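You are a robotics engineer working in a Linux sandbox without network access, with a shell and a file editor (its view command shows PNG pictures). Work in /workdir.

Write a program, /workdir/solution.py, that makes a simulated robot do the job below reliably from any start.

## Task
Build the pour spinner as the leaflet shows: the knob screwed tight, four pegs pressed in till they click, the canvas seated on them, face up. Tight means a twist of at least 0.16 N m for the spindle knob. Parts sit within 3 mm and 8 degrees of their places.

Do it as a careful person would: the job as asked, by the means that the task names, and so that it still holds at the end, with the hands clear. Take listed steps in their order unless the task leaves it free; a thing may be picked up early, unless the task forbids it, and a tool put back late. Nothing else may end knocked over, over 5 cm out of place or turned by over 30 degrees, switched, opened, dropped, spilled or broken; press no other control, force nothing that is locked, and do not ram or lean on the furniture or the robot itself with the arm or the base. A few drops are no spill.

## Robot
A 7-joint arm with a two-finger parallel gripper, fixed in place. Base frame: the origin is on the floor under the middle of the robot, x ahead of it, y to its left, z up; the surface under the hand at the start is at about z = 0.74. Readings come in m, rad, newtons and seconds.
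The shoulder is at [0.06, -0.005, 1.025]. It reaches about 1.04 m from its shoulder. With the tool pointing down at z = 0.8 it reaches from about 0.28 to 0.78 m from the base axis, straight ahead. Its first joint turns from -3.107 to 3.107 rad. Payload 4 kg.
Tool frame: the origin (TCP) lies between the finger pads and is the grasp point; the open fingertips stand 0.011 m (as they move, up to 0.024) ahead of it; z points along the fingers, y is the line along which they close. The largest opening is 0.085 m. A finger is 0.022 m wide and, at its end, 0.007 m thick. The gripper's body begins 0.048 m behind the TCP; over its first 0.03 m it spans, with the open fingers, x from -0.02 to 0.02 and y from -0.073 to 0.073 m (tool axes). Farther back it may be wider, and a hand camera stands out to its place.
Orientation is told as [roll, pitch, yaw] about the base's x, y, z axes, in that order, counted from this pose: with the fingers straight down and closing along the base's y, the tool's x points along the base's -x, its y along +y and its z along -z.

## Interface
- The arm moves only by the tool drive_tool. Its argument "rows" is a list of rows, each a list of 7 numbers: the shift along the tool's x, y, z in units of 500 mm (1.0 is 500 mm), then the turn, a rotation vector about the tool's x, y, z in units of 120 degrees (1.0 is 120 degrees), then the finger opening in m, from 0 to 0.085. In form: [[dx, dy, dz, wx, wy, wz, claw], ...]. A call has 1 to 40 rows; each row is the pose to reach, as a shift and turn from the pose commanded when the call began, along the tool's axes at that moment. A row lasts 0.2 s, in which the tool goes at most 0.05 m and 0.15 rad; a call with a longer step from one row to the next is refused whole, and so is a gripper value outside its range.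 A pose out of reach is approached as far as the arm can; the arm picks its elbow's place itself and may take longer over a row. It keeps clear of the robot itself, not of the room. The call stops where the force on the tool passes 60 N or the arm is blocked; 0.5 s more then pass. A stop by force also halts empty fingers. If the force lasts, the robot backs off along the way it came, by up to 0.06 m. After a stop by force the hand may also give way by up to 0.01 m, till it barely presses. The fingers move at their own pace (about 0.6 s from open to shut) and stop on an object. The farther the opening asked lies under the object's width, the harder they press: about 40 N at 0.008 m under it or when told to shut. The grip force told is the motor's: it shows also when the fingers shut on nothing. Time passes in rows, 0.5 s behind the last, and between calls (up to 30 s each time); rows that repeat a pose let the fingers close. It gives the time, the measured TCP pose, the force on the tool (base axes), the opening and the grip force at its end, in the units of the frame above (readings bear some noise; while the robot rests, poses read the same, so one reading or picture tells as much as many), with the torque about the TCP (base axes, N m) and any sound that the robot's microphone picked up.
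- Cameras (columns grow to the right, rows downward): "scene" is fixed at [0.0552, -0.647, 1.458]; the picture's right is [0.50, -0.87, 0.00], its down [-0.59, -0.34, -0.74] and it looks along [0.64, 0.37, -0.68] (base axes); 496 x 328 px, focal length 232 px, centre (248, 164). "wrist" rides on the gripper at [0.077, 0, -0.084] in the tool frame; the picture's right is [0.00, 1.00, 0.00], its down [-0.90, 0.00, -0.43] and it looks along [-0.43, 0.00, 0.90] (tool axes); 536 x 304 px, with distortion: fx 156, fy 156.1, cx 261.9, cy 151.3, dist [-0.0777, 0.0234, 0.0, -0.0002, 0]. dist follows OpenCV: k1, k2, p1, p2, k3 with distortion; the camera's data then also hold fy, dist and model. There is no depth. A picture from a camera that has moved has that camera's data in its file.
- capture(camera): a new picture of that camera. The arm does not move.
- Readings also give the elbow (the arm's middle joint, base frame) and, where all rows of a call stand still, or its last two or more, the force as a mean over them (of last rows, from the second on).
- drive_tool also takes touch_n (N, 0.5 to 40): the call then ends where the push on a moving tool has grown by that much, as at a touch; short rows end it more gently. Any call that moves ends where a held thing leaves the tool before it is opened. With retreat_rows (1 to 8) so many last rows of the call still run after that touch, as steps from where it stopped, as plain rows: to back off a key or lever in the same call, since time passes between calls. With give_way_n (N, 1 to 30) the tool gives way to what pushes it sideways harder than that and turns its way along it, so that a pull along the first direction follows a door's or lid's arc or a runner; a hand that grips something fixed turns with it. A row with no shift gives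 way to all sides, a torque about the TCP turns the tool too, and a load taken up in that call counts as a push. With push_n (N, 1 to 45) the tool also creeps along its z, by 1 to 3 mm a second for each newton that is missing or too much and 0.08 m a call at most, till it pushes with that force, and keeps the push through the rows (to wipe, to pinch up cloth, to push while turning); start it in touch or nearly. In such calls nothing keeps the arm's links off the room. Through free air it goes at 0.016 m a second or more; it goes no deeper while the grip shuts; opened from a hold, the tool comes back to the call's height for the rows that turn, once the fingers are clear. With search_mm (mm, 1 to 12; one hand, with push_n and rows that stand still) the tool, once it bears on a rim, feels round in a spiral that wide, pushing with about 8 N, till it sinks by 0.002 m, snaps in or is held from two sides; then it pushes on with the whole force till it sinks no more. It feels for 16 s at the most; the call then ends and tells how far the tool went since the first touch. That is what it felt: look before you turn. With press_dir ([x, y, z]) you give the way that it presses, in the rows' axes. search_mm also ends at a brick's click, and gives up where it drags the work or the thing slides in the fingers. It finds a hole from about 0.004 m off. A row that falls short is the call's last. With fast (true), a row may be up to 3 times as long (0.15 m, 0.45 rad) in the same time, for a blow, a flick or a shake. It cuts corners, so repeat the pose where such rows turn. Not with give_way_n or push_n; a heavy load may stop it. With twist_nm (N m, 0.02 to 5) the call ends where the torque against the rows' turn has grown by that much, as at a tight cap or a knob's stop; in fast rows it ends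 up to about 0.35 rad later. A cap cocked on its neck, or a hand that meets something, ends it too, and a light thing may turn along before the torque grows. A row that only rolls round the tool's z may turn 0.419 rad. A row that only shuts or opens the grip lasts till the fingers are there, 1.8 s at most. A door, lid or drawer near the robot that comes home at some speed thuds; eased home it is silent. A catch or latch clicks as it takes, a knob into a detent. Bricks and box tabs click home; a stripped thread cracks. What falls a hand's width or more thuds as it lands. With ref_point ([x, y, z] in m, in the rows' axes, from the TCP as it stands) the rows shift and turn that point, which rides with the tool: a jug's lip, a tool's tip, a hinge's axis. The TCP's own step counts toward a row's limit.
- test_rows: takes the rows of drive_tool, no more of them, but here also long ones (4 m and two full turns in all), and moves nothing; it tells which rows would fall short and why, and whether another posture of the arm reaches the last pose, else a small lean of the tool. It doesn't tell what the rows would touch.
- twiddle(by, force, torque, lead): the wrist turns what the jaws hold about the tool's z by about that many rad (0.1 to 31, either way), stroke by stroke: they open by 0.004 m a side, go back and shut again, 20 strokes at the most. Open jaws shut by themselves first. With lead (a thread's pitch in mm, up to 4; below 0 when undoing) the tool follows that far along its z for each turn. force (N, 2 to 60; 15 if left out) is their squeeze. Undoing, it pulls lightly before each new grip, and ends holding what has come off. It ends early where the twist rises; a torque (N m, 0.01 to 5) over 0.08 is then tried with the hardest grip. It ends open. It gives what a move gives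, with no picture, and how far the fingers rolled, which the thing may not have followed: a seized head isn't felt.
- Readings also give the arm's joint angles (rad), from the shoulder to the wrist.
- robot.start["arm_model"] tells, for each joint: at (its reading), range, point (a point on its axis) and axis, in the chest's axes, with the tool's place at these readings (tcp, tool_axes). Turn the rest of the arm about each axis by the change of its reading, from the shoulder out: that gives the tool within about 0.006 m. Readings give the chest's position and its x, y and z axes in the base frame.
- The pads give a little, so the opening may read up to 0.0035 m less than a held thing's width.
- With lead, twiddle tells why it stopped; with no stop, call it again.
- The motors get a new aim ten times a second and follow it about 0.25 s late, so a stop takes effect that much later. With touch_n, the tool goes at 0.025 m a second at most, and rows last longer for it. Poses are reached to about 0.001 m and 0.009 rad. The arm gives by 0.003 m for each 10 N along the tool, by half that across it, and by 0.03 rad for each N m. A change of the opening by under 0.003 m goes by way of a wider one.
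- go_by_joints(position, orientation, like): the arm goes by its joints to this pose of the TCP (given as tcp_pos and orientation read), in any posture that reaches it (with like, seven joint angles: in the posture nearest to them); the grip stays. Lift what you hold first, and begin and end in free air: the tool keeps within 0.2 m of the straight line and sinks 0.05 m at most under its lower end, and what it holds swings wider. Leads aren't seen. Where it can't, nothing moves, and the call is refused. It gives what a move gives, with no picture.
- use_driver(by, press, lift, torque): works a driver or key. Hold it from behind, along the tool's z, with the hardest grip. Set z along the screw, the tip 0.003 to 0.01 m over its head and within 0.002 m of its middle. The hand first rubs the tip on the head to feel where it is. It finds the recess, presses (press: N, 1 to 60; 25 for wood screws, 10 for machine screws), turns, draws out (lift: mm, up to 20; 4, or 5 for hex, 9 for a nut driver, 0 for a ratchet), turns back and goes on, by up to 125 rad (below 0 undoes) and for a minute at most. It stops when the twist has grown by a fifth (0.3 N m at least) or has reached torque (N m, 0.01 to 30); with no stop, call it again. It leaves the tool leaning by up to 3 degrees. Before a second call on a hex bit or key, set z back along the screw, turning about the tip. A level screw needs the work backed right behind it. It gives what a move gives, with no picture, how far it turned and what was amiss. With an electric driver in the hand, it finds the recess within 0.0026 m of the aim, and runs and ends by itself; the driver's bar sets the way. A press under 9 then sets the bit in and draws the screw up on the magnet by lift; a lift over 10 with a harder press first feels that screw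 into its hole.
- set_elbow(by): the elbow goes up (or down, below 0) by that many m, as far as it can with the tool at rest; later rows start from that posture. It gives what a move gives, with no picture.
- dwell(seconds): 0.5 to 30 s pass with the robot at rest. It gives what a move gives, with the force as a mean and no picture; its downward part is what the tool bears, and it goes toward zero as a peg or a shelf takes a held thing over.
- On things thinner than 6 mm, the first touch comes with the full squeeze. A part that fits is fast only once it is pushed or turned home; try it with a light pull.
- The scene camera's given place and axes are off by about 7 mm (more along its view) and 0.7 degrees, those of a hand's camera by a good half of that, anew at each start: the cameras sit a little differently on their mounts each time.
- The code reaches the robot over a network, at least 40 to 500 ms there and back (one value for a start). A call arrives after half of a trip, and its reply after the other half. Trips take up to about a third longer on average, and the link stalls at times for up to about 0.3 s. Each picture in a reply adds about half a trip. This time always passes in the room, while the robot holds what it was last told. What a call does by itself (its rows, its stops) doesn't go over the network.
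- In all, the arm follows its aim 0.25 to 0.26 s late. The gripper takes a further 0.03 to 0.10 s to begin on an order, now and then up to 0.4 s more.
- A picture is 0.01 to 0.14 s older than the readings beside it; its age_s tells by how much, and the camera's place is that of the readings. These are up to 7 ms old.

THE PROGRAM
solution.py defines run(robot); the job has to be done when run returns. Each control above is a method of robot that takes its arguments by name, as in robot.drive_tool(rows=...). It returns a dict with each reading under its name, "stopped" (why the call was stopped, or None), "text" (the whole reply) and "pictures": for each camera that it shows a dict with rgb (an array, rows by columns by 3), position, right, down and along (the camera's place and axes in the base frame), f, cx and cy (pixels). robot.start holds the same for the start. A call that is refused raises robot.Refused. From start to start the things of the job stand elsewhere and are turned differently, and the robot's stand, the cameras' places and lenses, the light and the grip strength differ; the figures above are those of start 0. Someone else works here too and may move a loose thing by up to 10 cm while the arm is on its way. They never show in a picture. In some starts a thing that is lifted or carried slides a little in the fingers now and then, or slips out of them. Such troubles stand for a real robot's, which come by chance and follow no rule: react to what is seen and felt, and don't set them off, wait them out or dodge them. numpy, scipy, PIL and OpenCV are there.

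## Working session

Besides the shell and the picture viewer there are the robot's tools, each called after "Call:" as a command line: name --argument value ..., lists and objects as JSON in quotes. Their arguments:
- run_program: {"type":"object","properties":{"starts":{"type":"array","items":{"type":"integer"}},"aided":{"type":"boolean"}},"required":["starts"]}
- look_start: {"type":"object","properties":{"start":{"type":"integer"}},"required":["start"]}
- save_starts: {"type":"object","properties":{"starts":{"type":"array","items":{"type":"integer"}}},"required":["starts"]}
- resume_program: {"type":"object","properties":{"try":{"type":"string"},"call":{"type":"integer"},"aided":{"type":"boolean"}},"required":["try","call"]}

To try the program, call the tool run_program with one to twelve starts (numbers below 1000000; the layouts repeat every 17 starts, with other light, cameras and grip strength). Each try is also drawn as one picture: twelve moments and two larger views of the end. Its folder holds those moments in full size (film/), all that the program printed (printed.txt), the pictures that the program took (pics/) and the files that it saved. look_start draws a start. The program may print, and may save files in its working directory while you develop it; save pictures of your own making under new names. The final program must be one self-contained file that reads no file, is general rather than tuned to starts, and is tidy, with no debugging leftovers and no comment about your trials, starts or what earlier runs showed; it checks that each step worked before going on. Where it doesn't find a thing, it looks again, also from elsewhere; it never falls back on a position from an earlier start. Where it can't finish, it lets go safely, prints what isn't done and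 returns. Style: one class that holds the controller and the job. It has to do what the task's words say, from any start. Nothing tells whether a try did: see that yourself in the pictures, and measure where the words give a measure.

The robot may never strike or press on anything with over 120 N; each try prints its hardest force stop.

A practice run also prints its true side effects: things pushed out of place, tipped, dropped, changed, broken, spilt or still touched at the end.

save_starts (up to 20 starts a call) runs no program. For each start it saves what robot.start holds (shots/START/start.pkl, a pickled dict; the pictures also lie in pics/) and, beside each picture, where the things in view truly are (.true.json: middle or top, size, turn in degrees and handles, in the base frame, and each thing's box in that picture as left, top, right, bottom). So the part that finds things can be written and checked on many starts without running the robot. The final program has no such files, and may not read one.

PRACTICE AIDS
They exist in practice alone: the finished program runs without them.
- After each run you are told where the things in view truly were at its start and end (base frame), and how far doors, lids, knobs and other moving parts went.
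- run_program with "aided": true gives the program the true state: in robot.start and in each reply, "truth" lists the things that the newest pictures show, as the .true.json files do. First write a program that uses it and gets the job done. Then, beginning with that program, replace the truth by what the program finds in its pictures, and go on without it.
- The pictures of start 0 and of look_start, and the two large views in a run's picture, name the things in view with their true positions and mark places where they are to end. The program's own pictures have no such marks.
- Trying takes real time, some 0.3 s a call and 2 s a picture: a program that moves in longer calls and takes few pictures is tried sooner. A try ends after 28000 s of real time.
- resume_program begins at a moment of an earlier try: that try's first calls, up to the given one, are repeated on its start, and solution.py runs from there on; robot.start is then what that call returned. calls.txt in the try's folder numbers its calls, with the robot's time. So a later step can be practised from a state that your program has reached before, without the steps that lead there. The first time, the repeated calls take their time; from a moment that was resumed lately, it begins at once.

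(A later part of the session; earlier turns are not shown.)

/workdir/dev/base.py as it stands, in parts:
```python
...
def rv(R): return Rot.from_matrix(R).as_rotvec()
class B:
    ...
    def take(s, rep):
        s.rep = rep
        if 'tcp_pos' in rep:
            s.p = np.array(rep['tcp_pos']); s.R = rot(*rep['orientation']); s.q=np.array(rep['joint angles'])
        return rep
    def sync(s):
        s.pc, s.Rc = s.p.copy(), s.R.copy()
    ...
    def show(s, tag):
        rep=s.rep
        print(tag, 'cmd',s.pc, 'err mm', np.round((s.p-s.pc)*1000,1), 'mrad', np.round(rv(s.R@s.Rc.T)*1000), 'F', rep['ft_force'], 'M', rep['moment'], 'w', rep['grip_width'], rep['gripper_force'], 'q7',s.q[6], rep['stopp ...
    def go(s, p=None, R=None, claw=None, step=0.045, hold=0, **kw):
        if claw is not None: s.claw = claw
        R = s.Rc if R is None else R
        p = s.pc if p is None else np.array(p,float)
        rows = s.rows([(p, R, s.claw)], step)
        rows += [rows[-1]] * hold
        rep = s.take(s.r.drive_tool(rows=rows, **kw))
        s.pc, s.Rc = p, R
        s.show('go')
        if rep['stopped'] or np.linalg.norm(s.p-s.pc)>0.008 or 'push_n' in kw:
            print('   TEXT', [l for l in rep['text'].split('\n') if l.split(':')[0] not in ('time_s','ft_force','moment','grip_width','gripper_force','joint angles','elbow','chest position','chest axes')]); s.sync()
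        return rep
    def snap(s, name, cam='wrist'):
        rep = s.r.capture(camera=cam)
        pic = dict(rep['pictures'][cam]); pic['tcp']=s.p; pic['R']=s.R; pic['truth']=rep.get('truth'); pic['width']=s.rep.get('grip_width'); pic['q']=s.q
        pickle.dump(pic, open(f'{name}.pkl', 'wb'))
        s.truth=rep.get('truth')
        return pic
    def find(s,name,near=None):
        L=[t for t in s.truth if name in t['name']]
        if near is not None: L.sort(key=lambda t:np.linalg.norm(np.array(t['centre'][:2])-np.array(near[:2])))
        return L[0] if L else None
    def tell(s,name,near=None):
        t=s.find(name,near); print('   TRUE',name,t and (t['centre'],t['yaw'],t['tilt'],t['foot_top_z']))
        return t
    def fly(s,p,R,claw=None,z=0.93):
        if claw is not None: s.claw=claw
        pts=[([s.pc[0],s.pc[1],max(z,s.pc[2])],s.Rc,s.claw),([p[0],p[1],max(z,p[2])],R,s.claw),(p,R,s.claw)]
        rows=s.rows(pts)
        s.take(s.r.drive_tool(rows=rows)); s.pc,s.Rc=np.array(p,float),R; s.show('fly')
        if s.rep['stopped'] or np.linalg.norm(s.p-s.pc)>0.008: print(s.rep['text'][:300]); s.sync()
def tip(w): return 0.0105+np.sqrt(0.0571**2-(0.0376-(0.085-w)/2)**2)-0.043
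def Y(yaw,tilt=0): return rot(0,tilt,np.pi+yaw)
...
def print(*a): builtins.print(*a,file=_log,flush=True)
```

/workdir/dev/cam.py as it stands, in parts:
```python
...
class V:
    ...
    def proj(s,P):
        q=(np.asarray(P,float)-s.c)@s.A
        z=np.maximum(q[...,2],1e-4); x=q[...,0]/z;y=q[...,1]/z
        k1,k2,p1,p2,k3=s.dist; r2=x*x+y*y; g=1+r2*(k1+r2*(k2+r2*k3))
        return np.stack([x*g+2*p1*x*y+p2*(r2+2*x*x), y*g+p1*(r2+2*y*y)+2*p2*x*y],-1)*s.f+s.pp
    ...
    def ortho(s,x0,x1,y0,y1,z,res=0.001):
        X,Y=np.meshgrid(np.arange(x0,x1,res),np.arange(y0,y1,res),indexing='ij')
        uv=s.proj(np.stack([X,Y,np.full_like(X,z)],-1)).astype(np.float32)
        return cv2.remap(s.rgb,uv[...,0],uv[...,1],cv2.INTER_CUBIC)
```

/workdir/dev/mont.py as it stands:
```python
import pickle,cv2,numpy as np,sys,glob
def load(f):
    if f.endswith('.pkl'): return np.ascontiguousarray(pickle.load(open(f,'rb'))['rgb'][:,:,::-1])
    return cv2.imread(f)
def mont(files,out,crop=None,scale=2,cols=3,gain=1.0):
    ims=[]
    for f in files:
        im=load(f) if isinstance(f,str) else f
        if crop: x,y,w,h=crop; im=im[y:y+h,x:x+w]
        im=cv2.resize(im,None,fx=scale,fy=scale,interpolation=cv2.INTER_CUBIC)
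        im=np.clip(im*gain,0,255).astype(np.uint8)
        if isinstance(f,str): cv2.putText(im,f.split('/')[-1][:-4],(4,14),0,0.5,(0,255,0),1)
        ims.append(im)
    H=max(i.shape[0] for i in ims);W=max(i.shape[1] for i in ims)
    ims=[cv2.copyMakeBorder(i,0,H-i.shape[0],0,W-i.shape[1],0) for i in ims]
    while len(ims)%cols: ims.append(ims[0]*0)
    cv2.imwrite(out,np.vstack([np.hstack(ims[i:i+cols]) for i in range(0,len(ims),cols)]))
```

```bash
cd /workdir; python3 - <<'EOF'
s=open('dev/base.py').read()
s=s.replace("""        s.pc, s.Rc = p, R
        s.show('go')
        if rep['stopped'] or""","""        p0=s.pc; s.pc, s.Rc = p, R
        s.show('go')
        if rep['stopped'] and "row's line" in rep['stopped']:
            d=(p-p0)/np.linalg.norm(p-p0); s.pc=p0+d*((s.p-p0)@d); print('    touch at',s.p)
        elif rep['stopped'] or""")
s=s.replace("rep['stopped'], 't'","(rep['stopped'] or '')[:60], 't'").replace("if k not in ('tcp_pos'","if not k.startswith('stopped') and k not in ('mean force','tcp_pos'").replace("'mrad', np.round(rv(s.R@s.Rc.T)*1000), ","").replace("'q7',s.q[6], ","")
s=s.replace("    def find(","""    def settle(s,p,R=None,tol=0.0007):
        p=np.array(p,float); R=s.Rc if R is None else R
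        if np.linalg.norm(p-s.pc)>1e-4: s.go(p,R)
        for i in range(4):
            if np.linalg.norm((s.p-p)[:2])<tol and abs(s.p[2]-p[2])<0.001: break
            s.pc=s.pc+0.7*(s.p-s.pc); s.Rc=s.Rc@Rot.from_rotvec(0.7*rv(s.Rc.T@s.R)).as_matrix(); s.go(p,R)
    def find(""")
open('dev/base.py','w').write(s)
EOF
cat dev/base.py > solution.py; cat >> solution.py <<'EOF'
def run(robot):
    b = B(robot); b.truth=robot.start['truth']
    T={t['name']:t for t in b.truth}
    S=np.array([0.621,-0.3205,0])
    b.go([0.5,-0.1,0.95], Y(-1.6)); b.go([0.42,-0.1,0.95], Y(0))
    def pick(name,w,yaw=0,off=0,tilt=0):
        c=np.array(T[name]['centre']); R=Y(yaw,tilt)
        b.fly([c[0]-off,c[1],0.81],R,claw=min(0.085,w+0.025),z=0.88 if not off else 0.83); b.snap('pre_'+name[:4]); t=b.tell(name); c=np.array(t['centre'])
        if off: yaw=(np.radians(t['yaw'])+np.pi/2)%np.pi-np.pi/2; R=Y(yaw,tilt)
        g=np.array([c[0]-off*np.cos(yaw),c[1]-off*np.sin(yaw),0.7415+tip(w)])
        b.go(g+[0,0,0.03],R); b.settle(g); b.go(claw=0,hold=1); b.go(g+[0,0,0.05]); b.snap('in_'+name[:4]); b.tell(name)
        return g[2]-0.74
    def put(name,w,h,yaw=0,off=0):
        R=Y(yaw); p=S-[off*np.cos(yaw),off*np.sin(yaw),0]
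        b.fly(p+[0,0,0.836+h],R,z=0.88); b.settle(p+[0,0,0.834+h]); b.snap('over_'+name[:4]); b.tell(name)
        b.go(p+[0,0,0.76+h],touch_n=6); b.snap('on_'+name[:4]); b.tell(name)
        print('  bottom at',b.p[2]-h)
        if name=='spindle knob': return
        b.go(claw=w+0.015); b.go(b.pc+[0,0,0.07]); b.snap('done_'+name[:4]); b.tell(name)
    put('ball bearing',0.033,pick('ball bearing',0.033))
    put('hub disc',0.05,pick('hub disc',0.05))
    put('blue spinner arm',0.022,pick('blue spinner arm',0.022,1.3,0.028),1.57,0.028)
    put('orange spinner arm',0.022,pick('orange spinner arm',0.022,-1.3,0.028),0,0.028)
    put('brass collar',0.025,pick('brass collar',0.025))
    put('spindle knob',0.033,pick('spindle knob',0.033))
    for i in range(4):
        rep=b.take(robot.twiddle(by=6.28,force=15,torque=0.2,lead=1.5)); print(rep['text']); b.snap(f'tw{i}'); b.tell('knob'); b.tell('blue')
EOF
cat > dev/L <<'EOF'
#!/bin/bash
cd /workdir; d=$(ls -d runs/* | tail -1); cat $d/log.txt | grep -v -e '^joint' -e '^elbow' -e '^chest' | cut -c1-${1:-260}
EOF
chmod +x dev/L
```

```text
(no output)
```

Call:
run_program --starts '[0]' --aided true

```text
start 0: the program ran to its end; ended at 253 s after 113 calls; force stops 0; side effects: none; picture: runs/007_start0/film.png
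truly, at the start (base frame, m): ball bearing middle [0.501, 0.108, 0.745], turned -154.0 degrees; hub disc middle [0.684, -0.111, 0.747], turned -69.0 degrees; brass collar middle [0.331, -0.234, 0.745], turned 91.0 degrees; blue spinner arm middle [0.771, 0.033, 0.747], turned -102.0 degrees; orange spinner arm middle [0.519, -0.042, 0.747], turned 103.0 degrees; square canvas middle [0.719, -0.624, 0.788], turned -89.0 degrees; canvas peg middle [0.486, -0.575, 0.767], turned -162.0 degrees; canvas peg middle [0.371, -0.54, 0.75], turned 111.0 degrees; canvas peg middle [0.388, -0.355, 0.767], turned 135.0 degrees; canvas peg middle [0.451, -0.349, 0.767], turned -141.0 degrees; spindle knob middle [0.654, 0.019, 0.749], turned 99.0 degrees; spinner base middle [0.621, -0.32, 0.785], turned -90.0 degrees
truly, at the end (base frame, m): hub disc middle [0.621, -0.32, 0.788], turned -70.0 degrees; brass collar middle [0.621, -0.32, 0.814], turned 91.0 degrees; blue spinner arm middle [0.621, -0.32, 0.802], turned -90.0 degrees; orange spinner arm middle [0.621, -0.32, 0.802], turned -179.0 degrees; square canvas middle [0.719, -0.624, 0.788], turned -89.0 degrees; canvas peg middle [0.486, -0.575, 0.767], turned -162.0 degrees; canvas peg middle [0.371, -0.54, 0.75], turned 111.0 degrees; canvas peg middle [0.388, -0.355, 0.767], turned 135.0 degrees; canvas peg middle [0.451, -0.349, 0.767], turned -141.0 degrees; spindle knob middle [0.621, -0.32, 0.831], turned 105.0 degrees; spinner base middle [0.621, -0.32, 0.785], turned -90.0 degrees; pour spinner leaflet middle [0.874, -0.291, 0.873], turned -91.0 degrees; peg rack middle [0.475, -0.498, 0.748], turned -91.0 degrees; canvas rest middle [0.719, -0.624, 0.76], turned -89.0 degrees
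```

```bash
cd /workdir; dev/L 400| grep -v -e '^go' -e '^fly'
```

```text
   TRUE ball bearing ([0.537, 0.15, 0.745], -146.0, 0, [0.74, 0.751])
   TRUE ball bearing ([0.537, 0.149, 0.795], -144.0, 0, [0.79, 0.801])
   TRUE ball bearing ([0.621, -0.32, 0.839], -144.0, 0, [0.833, 0.844])
    touch at [ 0.6218 -0.3201  0.7946]
   TRUE ball bearing ([0.621, -0.32, 0.775], -144.0, 0, [0.77, 0.781])
  bottom at 0.7696906984482903
   TRUE ball bearing ([0.621, -0.32, 0.775], -144.0, 0, [0.77, 0.781])
   TRUE hub disc ([0.684, -0.111, 0.747], -69.0, 0, [0.74, 0.754])
   TRUE hub disc ([0.684, -0.112, 0.796], -70.0, 0, [0.789, 0.803])
   TRUE hub disc ([0.621, -0.321, 0.841], -70.0, 1, [0.834, 0.848])
    touch at [ 0.6211 -0.3204  0.8041]
   TRUE hub disc ([0.621, -0.321, 0.788], -70.0, 0, [0.781, 0.795])
  bottom at 0.7816547008615351
   TRUE hub disc ([0.621, -0.32, 0.788], -70.0, 0, [0.781, 0.795])
   TRUE blue spinner arm ([0.771, 0.033, 0.747], -102.0, 0, [0.74, 0.754])
   TRUE blue spinner arm ([0.769, 0.033, 0.796], -102.0, 0, [0.789, 0.803])
   TRUE blue spinner arm ([0.621, -0.322, 0.841], -90.0, 0, [0.834, 0.849])
    touch at [ 0.6214 -0.3479  0.8208]
   TRUE blue spinner arm ([0.621, -0.321, 0.802], -90.0, 0, [0.795, 0.809])
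  bottom at 0.7950267668702935
   TRUE blue spinner arm ([0.621, -0.321, 0.802], -90.0, 0, [0.795, 0.809])
   TRUE orange spinner arm ([0.519, -0.042, 0.747], 103.0, 0, [0.74, 0.754])
   TRUE orange spinner arm ([0.518, -0.041, 0.797], 103.0, 0, [0.79, 0.804])
   TRUE orange spinner arm ([0.621, -0.32, 0.842], -180.0, 0, [0.834, 0.849])
    touch at [ 0.5931 -0.32    0.8334]
   TRUE orange spinner arm ([0.621, -0.32, 0.815], -180.0, 0, [0.808, 0.823])
  bottom at 0.8076267668702936
   TRUE orange spinner arm ([0.621, -0.32, 0.802], -179.0, 0, [0.795, 0.809])
   TRUE brass collar ([0.331, -0.234, 0.745], 91.0, 0, [0.74, 0.75])
   TRUE brass collar ([0.332, -0.234, 0.793], 91.0, 0, [0.788, 0.798])
   TRUE brass collar ([0.621, -0.32, 0.839], 91.0, 0, [0.834, 0.844])
    touch at [ 0.6209 -0.3198  0.8345]
   TRUE brass collar ([0.621, -0.32, 0.814], 91.0, 0, [0.809, 0.819])
  bottom at 0.8089080394402173
   TRUE brass collar ([0.621, -0.32, 0.814], 91.0, 0, [0.809, 0.819])
   TRUE spindle knob ([0.654, 0.019, 0.749], 99.0, 0, [0.74, 0.757])
   TRUE spindle knob ([0.653, 0.019, 0.799], 99.0, 0, [0.79, 0.808])
   TRUE spindle knob ([0.62, -0.32, 0.843], 99.0, 0, [0.834, 0.852])
    touch at [ 0.622  -0.3199  0.852 ]
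   TRUE spindle knob ([0.621, -0.32, 0.836], 99.0, 0, [0.827, 0.845])
  bottom at 0.8270906984482903
time_s: 155.2
tcp_pos: [0.6204, -0.3201, 0.8506]
orientation: [0.002, 0.002, 0.0]
ft_force: [-0.1, -0.6, 1.4]
mean force: [-0.1, 0.06, -0.03]
moment: [0.01, 0.01, 0.0]
grip_width: 0.0499
gripper_force: 0.0
fingers rolled: 6.283
strokes: 3
   TRUE knob ([0.621, -0.32, 0.834], 99.0, 0, [0.826, 0.843])
   TRUE blue ([0.621, -0.32, 0.802], -90.0, 0, [0.795, 0.809])
time_s: 187.8
tcp_pos: [0.6205, -0.3202, 0.8495]
orientation: [0.006, -0.002, 0.002]
ft_force: [0.3, -0.4, 0.5]
mean force: [0.14, -0.11, 0.14]
moment: [-0.02, -0.02, -0.02]
grip_width: 0.0499
gripper_force: 0.0
fingers rolled: 6.283
strokes: 3
   TRUE knob ([0.621, -0.32, 0.833], 101.0, 0, [0.825, 0.842])
   TRUE blue ([0.621, -0.32, 0.802], -90.0, 0, [0.795, 0.809])
time_s: 220.4
tcp_pos: [0.621, -0.3203, 0.8486]
orientation: [0.005, -0.008, 0.007]
ft_force: [0.3, 0.5, -0.7]
mean force: [-0.17, 0.1, -0.17]
moment: [0.0, -0.01, 0.01]
grip_width: 0.0499
gripper_force: 0.2
fingers rolled: 6.283
strokes: 3
   TRUE knob ([0.621, -0.32, 0.832], 102.0, 0, [0.823, 0.841])
   TRUE blue ([0.621, -0.32, 0.802], -90.0, 0, [0.795, 0.809])
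time_s: 252.9
tcp_pos: [0.6207, -0.32, 0.8479]
orientation: [-0.005, -0.011, 0.011]
ft_force: [0.7, -0.4, 0.4]
mean force: [-0.05, -0.04, 0.01]
moment: [0.0, -0.03, 0.0]
grip_width: 0.0496
gripper_force: 0.0
fingers rolled: 6.283
strokes: 3
   TRUE knob ([0.621, -0.32, 0.831], 105.0, 0, [0.822, 0.84])
   TRUE blue ([0.621, -0.32, 0.802], -90.0, 0, [0.795, 0.809])
```

```bash
cd /workdir; cat dev/base.py > solution.py; cat >> solution.py <<'EOF'
def run(robot):
    b = B(robot); b.take(robot.dwell(seconds=0.5)); b.sync()
    rep=b.take(robot.twiddle(by=25,force=15,torque=0.22,lead=1.25)); print(rep['text']); b.snap('tw'); b.tell('knob'); b.tell('blue')
    b.sync(); b.claw=0.05
    b.go(b.pc+[0,0,0.06]); b.snap('after'); b.snap('afters','scene')
EOF
```

```text
(no output)
```

Call:
resume_program --try "runs/007_start0" --call 113 --aided true

```text
start 0: the program ran to its end; ended at 320 s after 6 calls; force stops 0; side effects: none; picture: runs/008_start0/film.png
truly, at the start (base frame, m): ball bearing middle [0.501, 0.108, 0.745], turned -154.0 degrees; hub disc middle [0.684, -0.111, 0.747], turned -69.0 degrees; brass collar middle [0.331, -0.234, 0.745], turned 91.0 degrees; blue spinner arm middle [0.771, 0.033, 0.747], turned -102.0 degrees; orange spinner arm middle [0.519, -0.042, 0.747], turned 103.0 degrees; square canvas middle [0.719, -0.624, 0.788], turned -89.0 degrees; canvas peg middle [0.486, -0.575, 0.767], turned -162.0 degrees; canvas peg middle [0.371, -0.54, 0.75], turned 111.0 degrees; canvas peg middle [0.388, -0.355, 0.767], turned 135.0 degrees; canvas peg middle [0.451, -0.349, 0.767], turned -141.0 degrees; spindle knob middle [0.654, 0.019, 0.749], turned 99.0 degrees; spinner base middle [0.621, -0.32, 0.785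], turned -90.0 degrees
truly, at the end (base frame, m): hub disc middle [0.621, -0.32, 0.788], turned -70.0 degrees; blue spinner arm middle [0.621, -0.32, 0.802], turned -90.0 degrees; orange spinner arm middle [0.621, -0.32, 0.802], turned 180.0 degrees; square canvas middle [0.719, -0.624, 0.788], turned -89.0 degrees; canvas peg middle [0.486, -0.575, 0.767], turned -162.0 degrees; canvas peg middle [0.371, -0.54, 0.75], turned 111.0 degrees; canvas peg middle [0.388, -0.355, 0.767], turned 135.0 degrees; canvas peg middle [0.451, -0.349, 0.767], turned -141.0 degrees; spindle knob middle [0.621, -0.32, 0.828], turned 105.0 degrees; spinner base middle [0.621, -0.32, 0.785], turned -90.0 degrees; pour spinner leaflet middle [0.874, -0.291, 0.873], turned -91.0 degrees; peg rack middle [0.475, -0.498, 0.748], turned -91.0 degrees; canvas rest middle [0.719, -0.624, 0.76], turned -89.0 degrees
```

```bash
cd /workdir; dev/L 400
```

```text
time_s: 317.5
tcp_pos: [0.6211, -0.3198, 0.8509]
orientation: [-0.002, -0.007, 1.038]
ft_force: [-0.6, 1.0, 0.4]
mean force: [-0.16, 0.0, 0.07]
moment: [-0.01, -0.03, -0.01]
grip_width: 0.0497
gripper_force: 0.1
fingers rolled: 12.427
strokes: 6
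stopped: the twist at the wrist rose to the torque asked for
   TRUE knob ([0.621, -0.32, 0.828], 105.0, 0, [0.82, 0.837])
   TRUE blue ([0.621, -0.32, 0.802], -90.0, 0, [0.795, 0.809])
go cmd [ 0.6211 -0.3198  0.9109] err mm [-1.7 -1.7  0.3] F [-0.1, 0.4, 0.3] M [0.02, -0.02, -0.03] w 0.0497 0.2  t 318.9 
```

```bash
cd /workdir; cat >> dev/cam.py <<'EOF'
def cal(v,x):
    x=np.array(x); v.c=v.c+v.A@x[:3]*1e-3; v.A=v.A@Rot.from_rotvec(x[3:6]*1e-3).as_matrix(); return v
X0=[-1.74,0.7,6.99,1.04,1.08,2.84]
def plane(v,o,e1,e2,a,b,res=0.0002,grid=0.005,gain=1.4):
    U,W=np.meshgrid(np.arange(a[0],a[1],res),np.arange(b[0],b[1],res))
    P=np.array(o)+U[...,None]*np.array(e1)+W[...,None]*np.array(e2)
    uv=v.proj(P).astype(np.float32); im=cv2.remap(v.rgb,uv[...,0],uv[...,1],cv2.INTER_CUBIC)[:,:,::-1]
    im=np.clip(im*gain,0,255).astype(np.uint8).copy()
    for u in np.arange(np.ceil(a[0]/grid),a[1]/grid):
        for w in np.arange(np.ceil(b[0]/grid),b[1]/grid):
            cv2.circle(im,(int(round((u*grid-a[0])/res)),int(round((w*grid-b[0])/res))),1+(u%2==0 and w%2==0)+2*(u==0 and w==0),(0,255,0),-1)
    return im
EOF
python3 -c "
import sys;sys.path.insert(0,'dev')
from mont import *; from cam import *
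d='runs/003_start0/'
def side(f,c,z0,z1):
    v=cal(V(f),X0); r=np.array(c)-v.c[:2]; r/=np.linalg.norm(r)
    return plane(v,[*c,0.74],[r[1],-r[0],0],[0,0,-1],(-0.03,0.03),(-z1,-z0))
v=cal(V(d+'lying.pkl'),X0)
ims=[side(d+'peg2.pkl',[0.486,-0.575],-0.01,0.07),side(d+'spindle2.pkl',[0.621,-0.3205],0.0,0.1),side(d+'peg.pkl',[0.388,-0.355],-0.01,0.07),plane(v,[0.371,-0.54,0.749],[1,0,0],[0,-1,0],(-0.035,0.035),(-0.04,0.04))]
H=500
a=np.hstack([cv2.copyMakeBorder(i,0,H-i.shape[0],0,10,0) for i in ims])
t=np.radians(103); v=cal(V(d+'orange.pkl'),X0)
b=plane(v,[0.519,-0.042,0.754],[np.cos(t),np.sin(t),0],[np.sin(t),-np.cos(t),0],(-0.1,0.1),(-0.02,0.02),0.000155)
t=np.radians(78); v=cal(V(d+'blue.pkl'),X0)
c=plane(v,[0.771,0.033,0.754],[np.cos(t),np.sin(t),0],[np.sin(t),-np.cos(t),0],(-0.1,0.1),(-0.02,0.02),0.000155)
W=max(i.shape[1] for i in (a,b,c))
cv2.imwrite('v/a.png',np.vstack([cv2.copyMakeBorder(i,0,5,0,W-i.shape[1],0) for i in (a,b,c)]))
"
```

```text
(no output)
```

View /workdir/v/a.png

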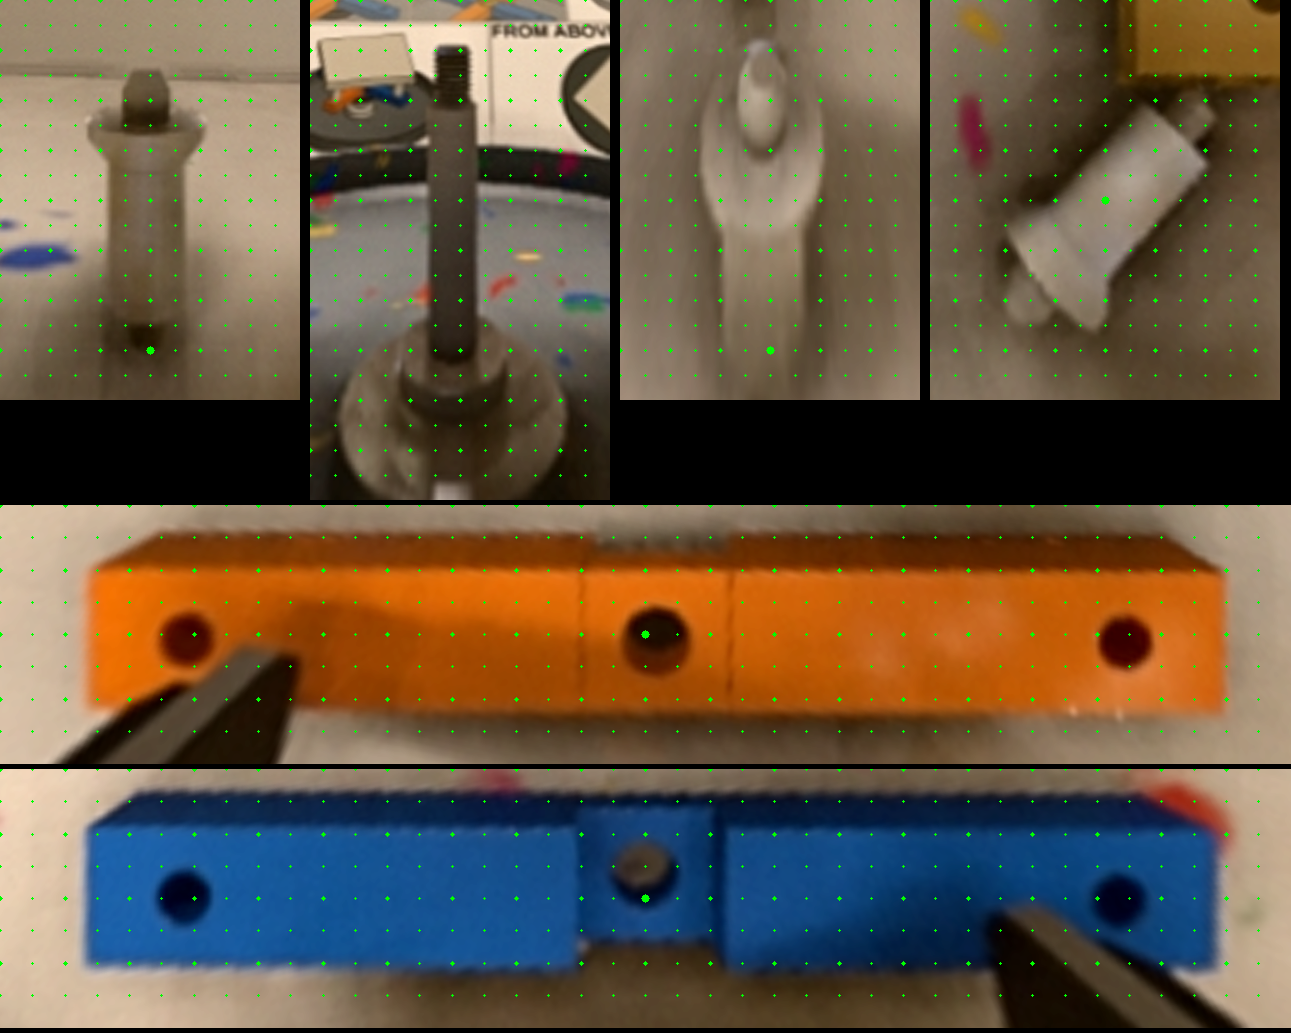

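```bash
cd /workdir; cat > dev/t1.py <<'EOF'
import sys;sys.path.insert(0,'dev')
from mont import *; from cam import *
def hole(v,c,z,r=0.007):
    for it in range(2):
        res=0.0003;o=v.ortho(c[0]-r,c[0]+r,c[1]-r,c[1]+r,z,res)[...,0].astype(float)
        hi=np.percentile(o,75);lo=o.min();w=np.clip((hi-o)/(hi-lo)*2-0.4,0,1)
        I,J=np.indices(o.shape); c=[c[0]-r+res*(w*I).sum()/w.sum(),c[1]-r+res*(w*J).sum()/w.sum()]
    return np.array(c)
t=np.radians(103); d=np.array([np.cos(t),np.sin(t)])*0.0727; c=np.array([0.519,-0.042])
for f in ['runs/003_start0/orange.pkl']+[f'runs/004_start0/c{i}.pkl' for i in range(10)]+['runs/007_start0/pre_oran.pkl','runs/005_start0/pre_oran.pkl']:
    v=cal(V(f),X0); a=hole(v,c+d,0.754);b=hole(v,c-d,0.754)
    print(f[-22:],np.round(((a+b)/2-c)*1e3,2),np.round(np.linalg.norm(a-b)*1e3,2),v.A[:,0].round(2), (v.pic['R'].T@(V(f).c-v.pic['tcp'])*1e3).round(1))
for s in range(17):
    d=pickle.load(open(f'shots/{s}/start.pkl','rb')); v=V(d['pictures']['wrist']); m=d['arm_model']; R=np.array(m['tool_axes']).T
    print(s,(R.T@(v.c-d['tcp_pos'])*1e3).round(1),(R.T@(v.c-np.array(m['tcp'])-d['chest position'])*1e3).round(1),(R.T@v.A)[:,2],end=' | \n' if s%2 else ' | ')
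EOF
python3 dev/t1.py
```

```text
/003_start0/orange.pkl [1.42 2.69] 143.98 [-0.  1. -0.] [ 76.9   0.7 -86.1]
runs/004_start0/c0.pkl [0.06 0.98] 144.68 [0. 1. 0.] [ 76.7   0.2 -85.6]
runs/004_start0/c1.pkl [-0.06  1.25] 144.55 [-0.72  0.7   0.  ] [ 76.4   0.9 -86.3]
runs/004_start0/c2.pkl [0.59 0.92] 144.56 [-1.   -0.03  0.  ] [ 77.   -1.1 -86.1]
runs/004_start0/c3.pkl [0.94 3.21] 149.16 [-0.68 -0.74  0.  ] [ 76.6  -0.2 -85. ]
runs/004_start0/c4.pkl [-0.46  1.03] 144.79 [-0.01 -1.    0.  ] [ 76.7  -0.1 -85.6]
runs/004_start0/c5.pkl [-0.34  0.91] 145.06 [-0.01 -1.    0.  ] [ 76.7  -0.1 -85.7]
runs/004_start0/c6.pkl [-0.33  0.8 ] 144.92 [-0.   -0.94  0.35] [ 77.1  -0.4 -86. ]
runs/004_start0/c7.pkl [-0.22  1.58] 144.67 [-0.01 -0.94 -0.34] [ 76.9  -0.1 -84.8]
runs/004_start0/c8.pkl [-0.31  0.5 ] 145.24 [ 0.69 -0.73 -0.  ] [ 77.2   0.  -85.3]
runs/004_start0/c9.pkl [-0.11  0.79] 144.96 [-0. -1. -0.] [ 77.   -0.2 -85.6]
07_start0/pre_oran.pkl [1.37 1.37] 143.84 [-0.96 -0.27  0.  ] [ 76.7  -0.3 -85.6]
05_start0/pre_oran.pkl [-0.64  1.35] 144.97 [-0.96 -0.27  0.  ] [ 76.4  -0.1 -85.8]
0 [ 76.8   0.6 -85.3] [ 76.8   0.7 -85.4] [-0.4296 -0.0002  0.903 ] | 1 [ 76.5   0.7 -85.7] [ 76.6   0.5 -85.7] [-0.4307  0.0011  0.9025] | 
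2 [ 76.2  -0.3 -85.4] [ 76.4  -0.3 -85.3] [-0.4298 -0.0011  0.9029] | 3 [ 76.4  -0.  -86.1] [ 76.3  -0.1 -85.9] [-0.4298 -0.0007  0.9029] | 
4 [ 77.1   0.1 -85.4] [ 77.   -0.  -85.4] [-0.4302  0.0006  0.9028] | 5 [ 76.9   0.6 -85.5] [ 77.2   0.6 -85.7] [-0.431  -0.0026  0.9023] | 
6 [ 77.1  -0.1 -85.7] [ 77.2  -0.2 -85.8] [-0.4285  0.0004  0.9035] | 7 [ 77.3  -0.1 -85.3] [ 77.2  -0.1 -85.4] [-0.4314  0.0008  0.9022] | 
8 [ 76.3   0.5 -85.7] [ 76.3   0.1 -86. ] [-0.4318  0.0007  0.902 ] | 9 [ 76.2   0.1 -85.8] [ 76.3  -0.2 -85.9] [-0.4284 -0.      0.9036] | 
10 [ 76.6  -0.8 -85.5] [ 76.7  -0.8 -85.8] [-0.4289 -0.001   0.9034] | 11 [ 76.9  -0.7 -85.8] [ 77.   -0.5 -85.7] [-0.4306  0.0001  0.9025] | 
12 [ 76.4   0.  -85.6] [ 76.6   0.2 -85.6] [-0.4298  0.0012  0.9029] | 13 [ 77.4   0.3 -86.1] [ 77.3   0.2 -85.9] [-0.4307  0.0009  0.9025] | 
14 [ 77.1  -0.  -85.5] [ 77.1  -0.1 -85.5] [-0.4304 -0.0003  0.9026] | 15 [ 77.1  -0.7 -85.6] [ 76.8  -0.7 -85.7] [-0.4289 -0.0006  0.9034] | 
16 [ 77.1  -0.4 -85.5] [ 77.3  -0.7 -85.5] [-0.4299 -0.0006  0.9029] | 
```

```bash
cd /workdir; cat dev/base.py > solution.py; cat >> solution.py <<'EOF'
def run(robot):
    b = B(robot); b.take(robot.dwell(seconds=0.5)); b.sync(); b.claw=0.05
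    S=np.array([0.621,-0.3200,0])
    b.go([0.55,-0.32,0.92],Y(-1.0)); b.go([0.5,-0.32,0.92],Y(0))
    def seat(name,p,R,near):
        b.fly(p+[0,0,0.01],R,z=0.92); b.settle(p+[0,0,0.003]); b.snap(name+'_over'); b.tell('peg',near)
        b.go(p-[0,0,0.014],touch_n=4); b.snap(name+'_t'); b.tell('peg',near)
        for i in range(6):
            rep=b.go(b.pc-[0,0,0.0015],hold=2); print('     ',rep['mean force'] if 'mean force' in rep else '', [l for l in rep['text'].split('\n') if 'sound' in l or 'click' in l])
            if rep['ft_force'][2]>28: break
        b.snap(name+'_p'); b.tell('peg',near); b.tell('blue')
        b.go(b.pc+[0,0,0.004],claw=0.045,hold=1); b.go(b.pc-R[:,2]*0.06); b.snap(name+'_done'); b.tell('peg',near); b.tell('blue')
    # A
    c=np.array([0.451,-0.349,0]); R=Y(0)
    b.fly(c+[0,0,0.83],R,claw=0.05); b.snap('A_pre'); c=np.array(b.tell('peg',c)['centre'])*[1,1,0]+[0,0.0005,0]
    g=c+[0,0,0.774+0.0245]; b.settle(g); b.go(claw=0,hold=1); b.go(g+[0,0,0.06]); b.snap('A_in'); b.tell('peg',c)
    h=S+[0.0725,0,0]; seat('A',h+[0,0,0.809+g[2]-0.74],R,h)
    # B
    c=np.array([0.486,-0.575,0]); R=Y(-0.9,0.9)
    off=-R[:,2]*(0.0245-0.009)+[0,0,0.024]
    b.fly(c+[0,0,0.74]+off-R[:,2]*0.05,R,claw=0.045); b.snap('B_pre'); c=np.array(b.tell('peg',c)['centre'])*[1,1,0]+[0,0.0005,0]
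    g=c+[0,0,0.74]+off; b.settle(g); b.go(claw=0,hold=1); b.go(g+[0,0,0.06]); b.snap('B_in'); b.tell('peg',c)
    R=Y(0,0.9); off=-R[:,2]*(0.0245-0.009)+[0,0,0.024]
    h=S+[0,-0.0725,0]; seat('B',h+[0,0,0.809]+off,R,h)
EOF
```

```text
(no output)
```

Call:
resume_program --try "runs/008_start0" --call 119 --aided true

```text
start 0: the program ran to its end; ended at 381 s after 49 calls; force stops 0; side effects: none; picture: runs/009_start0/film.png
truly, at the start (base frame, m): ball bearing middle [0.501, 0.108, 0.745], turned -154.0 degrees; hub disc middle [0.684, -0.111, 0.747], turned -69.0 degrees; brass collar middle [0.331, -0.234, 0.745], turned 91.0 degrees; blue spinner arm middle [0.771, 0.033, 0.747], turned -102.0 degrees; orange spinner arm middle [0.519, -0.042, 0.747], turned 103.0 degrees; square canvas middle [0.719, -0.624, 0.788], turned -89.0 degrees; canvas peg middle [0.486, -0.575, 0.767], turned -162.0 degrees; canvas peg middle [0.371, -0.54, 0.75], turned 111.0 degrees; canvas peg middle [0.388, -0.355, 0.767], turned 135.0 degrees; canvas peg middle [0.451, -0.349, 0.767], turned -141.0 degrees; spindle knob middle [0.654, 0.019, 0.749], turned 99.0 degrees; spinner base middle [0.621, -0.32, 0.785], turned -90.0 degrees
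truly, at the end (base frame, m): hub disc middle [0.621, -0.32, 0.788], turned -69.0 degrees; brass collar middle [0.621, -0.32, 0.814], turned 90.0 degrees; blue spinner arm middle [0.621, -0.32, 0.802], turned -90.0 degrees; orange spinner arm middle [0.621, -0.32, 0.802], turned -179.0 degrees; square canvas middle [0.719, -0.624, 0.788], turned -89.0 degrees; canvas peg middle [0.623, -0.39, 0.832], turned -117.0 degrees; canvas peg middle [0.371, -0.54, 0.75], turned 111.0 degrees; canvas peg middle [0.388, -0.355, 0.767], turned 135.0 degrees; canvas peg middle [0.692, -0.318, 0.832], turned -140.0 degrees; spindle knob middle [0.621, -0.32, 0.828], turned 105.0 degrees; spinner base middle [0.621, -0.32, 0.785], turned -90.0 degrees; peg rack middle [0.475, -0.498, 0.748], turned -91.0 degrees; canvas rest middle [0.719, -0.624, 0.76], turned -89.0 degrees; pour spinner leaflet middle [0.874, -0.291, 0.873], turned -91.0 degrees
```

```bash
cd /workdir; tail -3 runs/008_start0/calls.txt; dev/L 230
```

```text
117 318.9 s drive_tool
118 319.1 s capture
119 319.4 s capture
go cmd [ 0.55 -0.32  0.92] err mm [ 0.7  0.8 -0.7] F [-0.6, -0.7, 0.4] M [0.05, 0.02, 0.0] w 0.0495 0.1  t 323.3 
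go cmd [ 0.5  -0.32  0.92] err mm [ 1.6  0.8 -1. ] F [-0.8, -0.3, 0.2] M [-0.02, 0.01, -0.01] w 0.0495 0.0  t 326.4 
fly cmd [ 0.451 -0.349  0.83 ] err mm [ 0.1  0.6 -1.6] F [0.1, 0.4, 0.0] M [0.02, -0.02, 0.0] w 0.0495 0.0  t 328.3 
   TRUE peg ([0.451, -0.349, 0.767], -141.0, 0, [0.74, 0.795])
go cmd [ 0.451  -0.3485  0.7985] err mm [ 0.8 -0.6 -0.7] F [0.6, -0.1, 0.9] M [0.04, 0.0, 0.01] w 0.0495 0.1  t 329.6 
go cmd [ 0.451  -0.3485  0.7985] err mm [ 0.2  0.5 -0.4] F [0.2, 0.6, 0.5] M [0.01, 0.03, 0.0] w 0.0495 0.1  t 330.5 
go cmd [ 0.451  -0.3485  0.7985] err mm [ 0.1  0.7 -0.2] F [-0.7, 0.9, 0.1] M [-0.01, -0.01, -0.01] w 0.0236 39.8  t 331.8 
go cmd [ 0.451  -0.3485  0.8585] err mm [0.1 0.4 1.7] F [0.1, -0.3, 0.3] M [0.01, -0.03, -0.03] w 0.0236 40.0  t 332.9 
   TRUE peg ([0.451, -0.349, 0.83], -141.0, 2, [0.802, 0.858])
fly cmd [ 0.6935 -0.32    0.8775] err mm [-0.4 -1.1  1.3] F [0.4, 0.8, 0.0] M [0.0, -0.06, 0.03] w 0.0236 39.7  t 336.9 
go cmd [ 0.6935 -0.32    0.8705] err mm [-0.1  0.6  0.6] F [0.6, 0.3, 0.4] M [0.0, 0.03, 0.01] w 0.0236 40.4  t 337.8 
   TRUE peg ([0.693, -0.32, 0.841], -142.0, 2, [0.813, 0.869])
go cmd [ 0.6935 -0.32    0.8535] err mm [-0.1  0.1  6.9] F [0.5, -0.1, 1.2] M [0.03, 0.03, 0.04] w 0.0236 39.6 stopped in row 1: the force on the tool changed by as much a t 339.7 
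    touch at [ 0.6934 -0.3199  0.8604]
   TRUE peg ([0.693, -0.32, 0.83], -142.0, 1, [0.802, 0.858])
go cmd [ 0.6935 -0.32    0.8589] err mm [0.2 0.3 1.3] F [-1.4, -1.2, 2.0] M [-0.02, 0.09, 0.01] w 0.0236 40.0  t 341.3 
      [-1.05, 0.08, 1.28] []
go cmd [ 0.6935 -0.32    0.8574] err mm [0.1 0.6 2.5] F [-0.9, -1.0, 2.2] M [-0.01, 0.03, 0.01] w 0.0236 39.7  t 342.6 
      [-1.02, -0.13, 2.99] []
go cmd [ 0.6935 -0.32    0.8559] err mm [0.  0.9 3.6] F [-0.3, -0.4, 4.2] M [0.05, 0.09, -0.01] w 0.0236 39.6  t 343.9 
      [-0.94, 0.1, 4.11] []
go cmd [ 0.6935 -0.32    0.8544] err mm [0.2 0.9 4.6] F [-1.8, -0.3, 5.8] M [-0.03, 0.1, 0.02] w 0.0236 39.8  t 345.2 
      [-1.5, 0.14, 5.82] []
go cmd [ 0.6935 -0.32    0.8529] err mm [0.2 1.2 5.8] F [-1.8, 0.1, 6.0] M [-0.03, 0.07, -0.03] w 0.0236 40.3  t 346.6 
      [-1.38, -0.26, 6.07] []
go cmd [ 0.6935 -0.32    0.8514] err mm [0.1 1.  6.8] F [-2.4, -0.1, 6.9] M [0.0, 0.07, 0.01] w 0.0236 39.7  t 347.9 
      [-1.58, 0.12, 7.58] []
   TRUE peg ([0.693, -0.32, 0.828], -142.0, 2, [0.8, 0.856])
   TRUE blue ([0.621, -0.32, 0.802], -91.0, 4, [0.795, 0.81])
go cmd [ 0.6935 -0.32    0.8554] err mm [-0.5  1.4  1.4] F [-0.3, 0.3, 0.4] M [0.0, -0.03, 0.01] w 0.045 0.1  t 349.5 
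go cmd [ 0.6935 -0.32    0.9154] err mm [-0.5  1.7 -0. ] F [-0.5, -0.2, -0.4] M [-0.01, 0.01, -0.04] w 0.045 0.1  t 350.7 
   TRUE peg ([0.692, -0.32, 0.832], -141.0, 4, [0.804, 0.861])
   TRUE blue ([0.621, -0.32, 0.802], -91.0, 0, [0.795, 0.809])
fly cmd [ 0.4541 -0.5348  0.8047] err mm [-2.3  1.8  1.6] F [0.1, -0.1, -0.4] M [-0.04, -0.04, -0.01] w 0.045 0.1  t 356.1 
   TRUE peg ([0.486, -0.575, 0.767], -162.0, 0, [0.74, 0.795])
go cmd [ 0.4785 -0.565   0.7736] err mm [-3.   2.1  0.7] F [0.4, -0.3, -0.1] M [-0.01, -0.01, 0.02] w 0.045 0.1  t 357.5 
go cmd [ 0.4785 -0.565   0.7736] err mm [-0.6  0.8  0.8] F [0.7, 0.2, -0.2] M [0.01, 0.0, 0.0] w 0.045 0.0  t 358.4 
go cmd [ 0.4785 -0.565   0.7736] err mm [ 0.1 -0.5 -0.4] F [-0.3, -0.3, -0.2] M [0.0, 0.02, 0.01] w 0.045 0.1  t 359.3 
go cmd [ 0.4785 -0.565   0.7736] err mm [ 0.6 -0.2 -0.3] F [0.8, -0.6, 0.1] M [0.02, 0.01, -0.07] w 0.016 39.7  t 360.8 
go cmd [ 0.4785 -0.565   0.8336] err mm [ 1.6 -1.   0.7] F [0.0, 0.5, 0.3] M [-0.02, -0.01, -0.01] w 0.016 40.3  t 361.9 
   TRUE peg ([0.489, -0.577, 0.83], -169.0, 7, [0.8, 0.859])
fly cmd [ 0.6089 -0.3925  0.8526] err mm [ 2.1 -0.9 -0.8] F [-0.9, -0.7, -0.4] M [-0.02, 0.05, 0.03] w 0.016 40.1  t 365.2 
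go cmd [ 0.6089 -0.3925  0.8456] err mm [ 3.7 -1.2 -1.3] F [0.1, 0.5, 0.3] M [-0.03, 0.0, -0.02] w 0.016 39.4  t 366.1 
go cmd [ 0.6089 -0.3925  0.8456] err mm [ 0.4 -0.4 -0.2] F [-0.1, -0.4, -0.3] M [0.02, -0.01, 0.01] w 0.016 39.7  t 367.0 
   TRUE peg ([0.623, -0.393, 0.841], -117.0, 7, [0.811, 0.87])
go cmd [ 0.6089 -0.3925  0.8286] err mm [ 0.6 -0.4  6. ] F [-0.1, -0.8, 1.9] M [-0.02, -0.01, 0.03] w 0.016 40.1 stopped in row 1: the force on the tool changed by as much a t 368.9 
    touch at [ 0.6095 -0.3929  0.8346]
   TRUE peg ([0.623, -0.393, 0.83], -117.0, 7, [0.801, 0.859])
go cmd [ 0.6089 -0.3925  0.8331] err mm [-0.5 -0.2  1.4] F [1.0, -0.7, 0.6] M [-0.03, -0.05, 0.01] w 0.016 39.7  t 370.5 
      [0.43, -0.06, 0.98] []
go cmd [ 0.6089 -0.3925  0.8316] err mm [ 0.  -0.2  2.2] F [0.1, -1.1, 3.3] M [0.01, -0.01, 0.01] w 0.016 39.3  t 371.9 
      [-0.16, -0.48, 2.81] []
go cmd [ 0.6089 -0.3925  0.8301] err mm [-0.1 -0.1  3.3] F [-0.3, -0.3, 4.2] M [-0.01, -0.02, -0.04] w 0.016 40.3  t 373.2 
      [0.01, -1.04, 4.01] []
go cmd [ 0.6089 -0.3925  0.8286] err mm [ 0.  -0.3  4.3] F [-0.3, -0.6, 5.7] M [0.0, -0.04, 0.02] w 0.016 40.0  t 374.5 
      [0.0, -0.82, 5.41] []
go cmd [ 0.6089 -0.3925  0.8271] err mm [ 0.7 -0.2  5.3] F [0.4, -0.4, 7.0] M [-0.01, -0.08, -0.03] w 0.016 39.5  t 375.8 
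      [-0.5, -0.45, 6.25] []
go cmd [ 0.6089 -0.3925  0.8256] err mm [ 0.8 -0.2  6.2] F [0.3, 0.7, 8.0] M [-0.04, -0.05, -0.01] w 0.016 39.8  t 377.1 
      [-0.28, 0.17, 7.62] []
   TRUE peg ([0.623, -0.393, 0.827], -117.0, 7, [0.798, 0.857])
   TRUE blue ([0.621, -0.32, 0.802], -91.0, 4, [0.789, 0.816])
go cmd [ 0.6089 -0.3925  0.8296] err mm [-0.1  0.6  0.7] F [-0.2, 0.0, -1.1] M [-0.03, -0.03, -0.03] w 0.0456 0.1  t 379.3 
go cmd [ 0.5619 -0.3925  0.8669] err mm [1.3 0.5 2.8] F [-0.4, 0.3, -0.3] M [0.02, 0.0, 0.0] w 0.0456 0.0  t 380.4 
   TRUE peg ([0.623, -0.39, 0.832], -117.0, 8, [0.802, 0.861])
   TRUE blue ([0.621, -0.32, 0.802], -90.0, 0, [0.795, 0.809])
```

```bash
cd /workdir; python3 -c "
import sys;sys.path.insert(0,'dev')
from mont import *
d='runs/009_start0/'
mont([d+n+'.pkl' for n in 'A_in A_over A_p A_done B_in B_over B_p B_done'.split()],'v/a.png',(167,60,200,180),2,4,1.3)
"; cat dev/base.py > solution.py; cat >> solution.py <<'EOF'
def run(robot):
    b = B(robot); b.take(robot.dwell(seconds=0.5)); b.sync(); b.claw=0.0
    b.snap('x')
    for h in ([0.6935,-0.32],[0.621,-0.3925]):
        R=Y(0)
        b.fly([*h,0.86+0.024+0.005],R,z=0.92); b.settle([*h,0.86+0.024+0.004])
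        b.go(b.pc-[0,0,0.015],touch_n=3)
        for i in range(12):
            rep=b.go(b.pc-[0,0,0.0025],hold=2); print('     ',rep['mean force'] if 'mean force' in rep else '', [l for l in rep['text'].split('\n') if 'sound' in l or 'click' in l])
            if i%3==2: b.snap(f'p{i}'); b.tell('peg',h); b.tell('blue')
            if rep['ft_force'][2]>32 or 'click' in rep['text']: break
        b.snap('q');b.tell('peg',h); b.tell('blue')
        b.go(b.pc+[0,0,0.05],step=0.01); b.snap('done'); b.tell('peg',h); b.tell('blue')
EOF
```

```text
(no output)
```

View /workdir/v/a.png

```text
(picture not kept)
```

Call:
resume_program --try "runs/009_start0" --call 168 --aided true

```text
start 0: the program ran to its end; ended at 430 s after 50 calls; force stops 0; side effects: none; picture: runs/010_start0/film.png
truly, at the start (base frame, m): ball bearing middle [0.501, 0.108, 0.745], turned -154.0 degrees; hub disc middle [0.684, -0.111, 0.747], turned -69.0 degrees; brass collar middle [0.331, -0.234, 0.745], turned 91.0 degrees; blue spinner arm middle [0.771, 0.033, 0.747], turned -102.0 degrees; orange spinner arm middle [0.519, -0.042, 0.747], turned 103.0 degrees; square canvas middle [0.719, -0.624, 0.788], turned -89.0 degrees; canvas peg middle [0.486, -0.575, 0.767], turned -162.0 degrees; canvas peg middle [0.371, -0.54, 0.75], turned 111.0 degrees; canvas peg middle [0.388, -0.355, 0.767], turned 135.0 degrees; canvas peg middle [0.451, -0.349, 0.767], turned -141.0 degrees; spindle knob middle [0.654, 0.019, 0.749], turned 99.0 degrees; spinner base middle [0.621, -0.32, 0.785], turned -90.0 degrees
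truly, at the end (base frame, m): hub disc middle [0.62, -0.32, 0.788], turned -70.0 degrees; brass collar middle [0.621, -0.32, 0.814], turned 89.0 degrees; blue spinner arm middle [0.621, -0.32, 0.802], turned -92.0 degrees; orange spinner arm middle [0.621, -0.32, 0.802], turned 178.0 degrees; square canvas middle [0.719, -0.624, 0.788], turned -89.0 degrees; canvas peg middle [0.486, -0.575, 0.767], turned -162.0 degrees; canvas peg middle [0.371, -0.54, 0.75], turned 111.0 degrees; canvas peg middle [0.388, -0.355, 0.767], turned 135.0 degrees; canvas peg middle [0.687, -0.311, 0.76], turned -61.0 degrees; spindle knob middle [0.621, -0.32, 0.828], turned 105.0 degrees; spinner base middle [0.621, -0.32, 0.785], turned -90.0 degrees; peg rack middle [0.475, -0.498, 0.748], turned -91.0 degrees; pour spinner leaflet middle [0.874, -0.291, 0.873], turned -91.0 degrees; canvas rest middle [0.719, -0.624, 0.76], turned -89.0 degrees; pink squeeze bottle middle [0.916, -0.68, 0.819], turned -90.0 degrees
```

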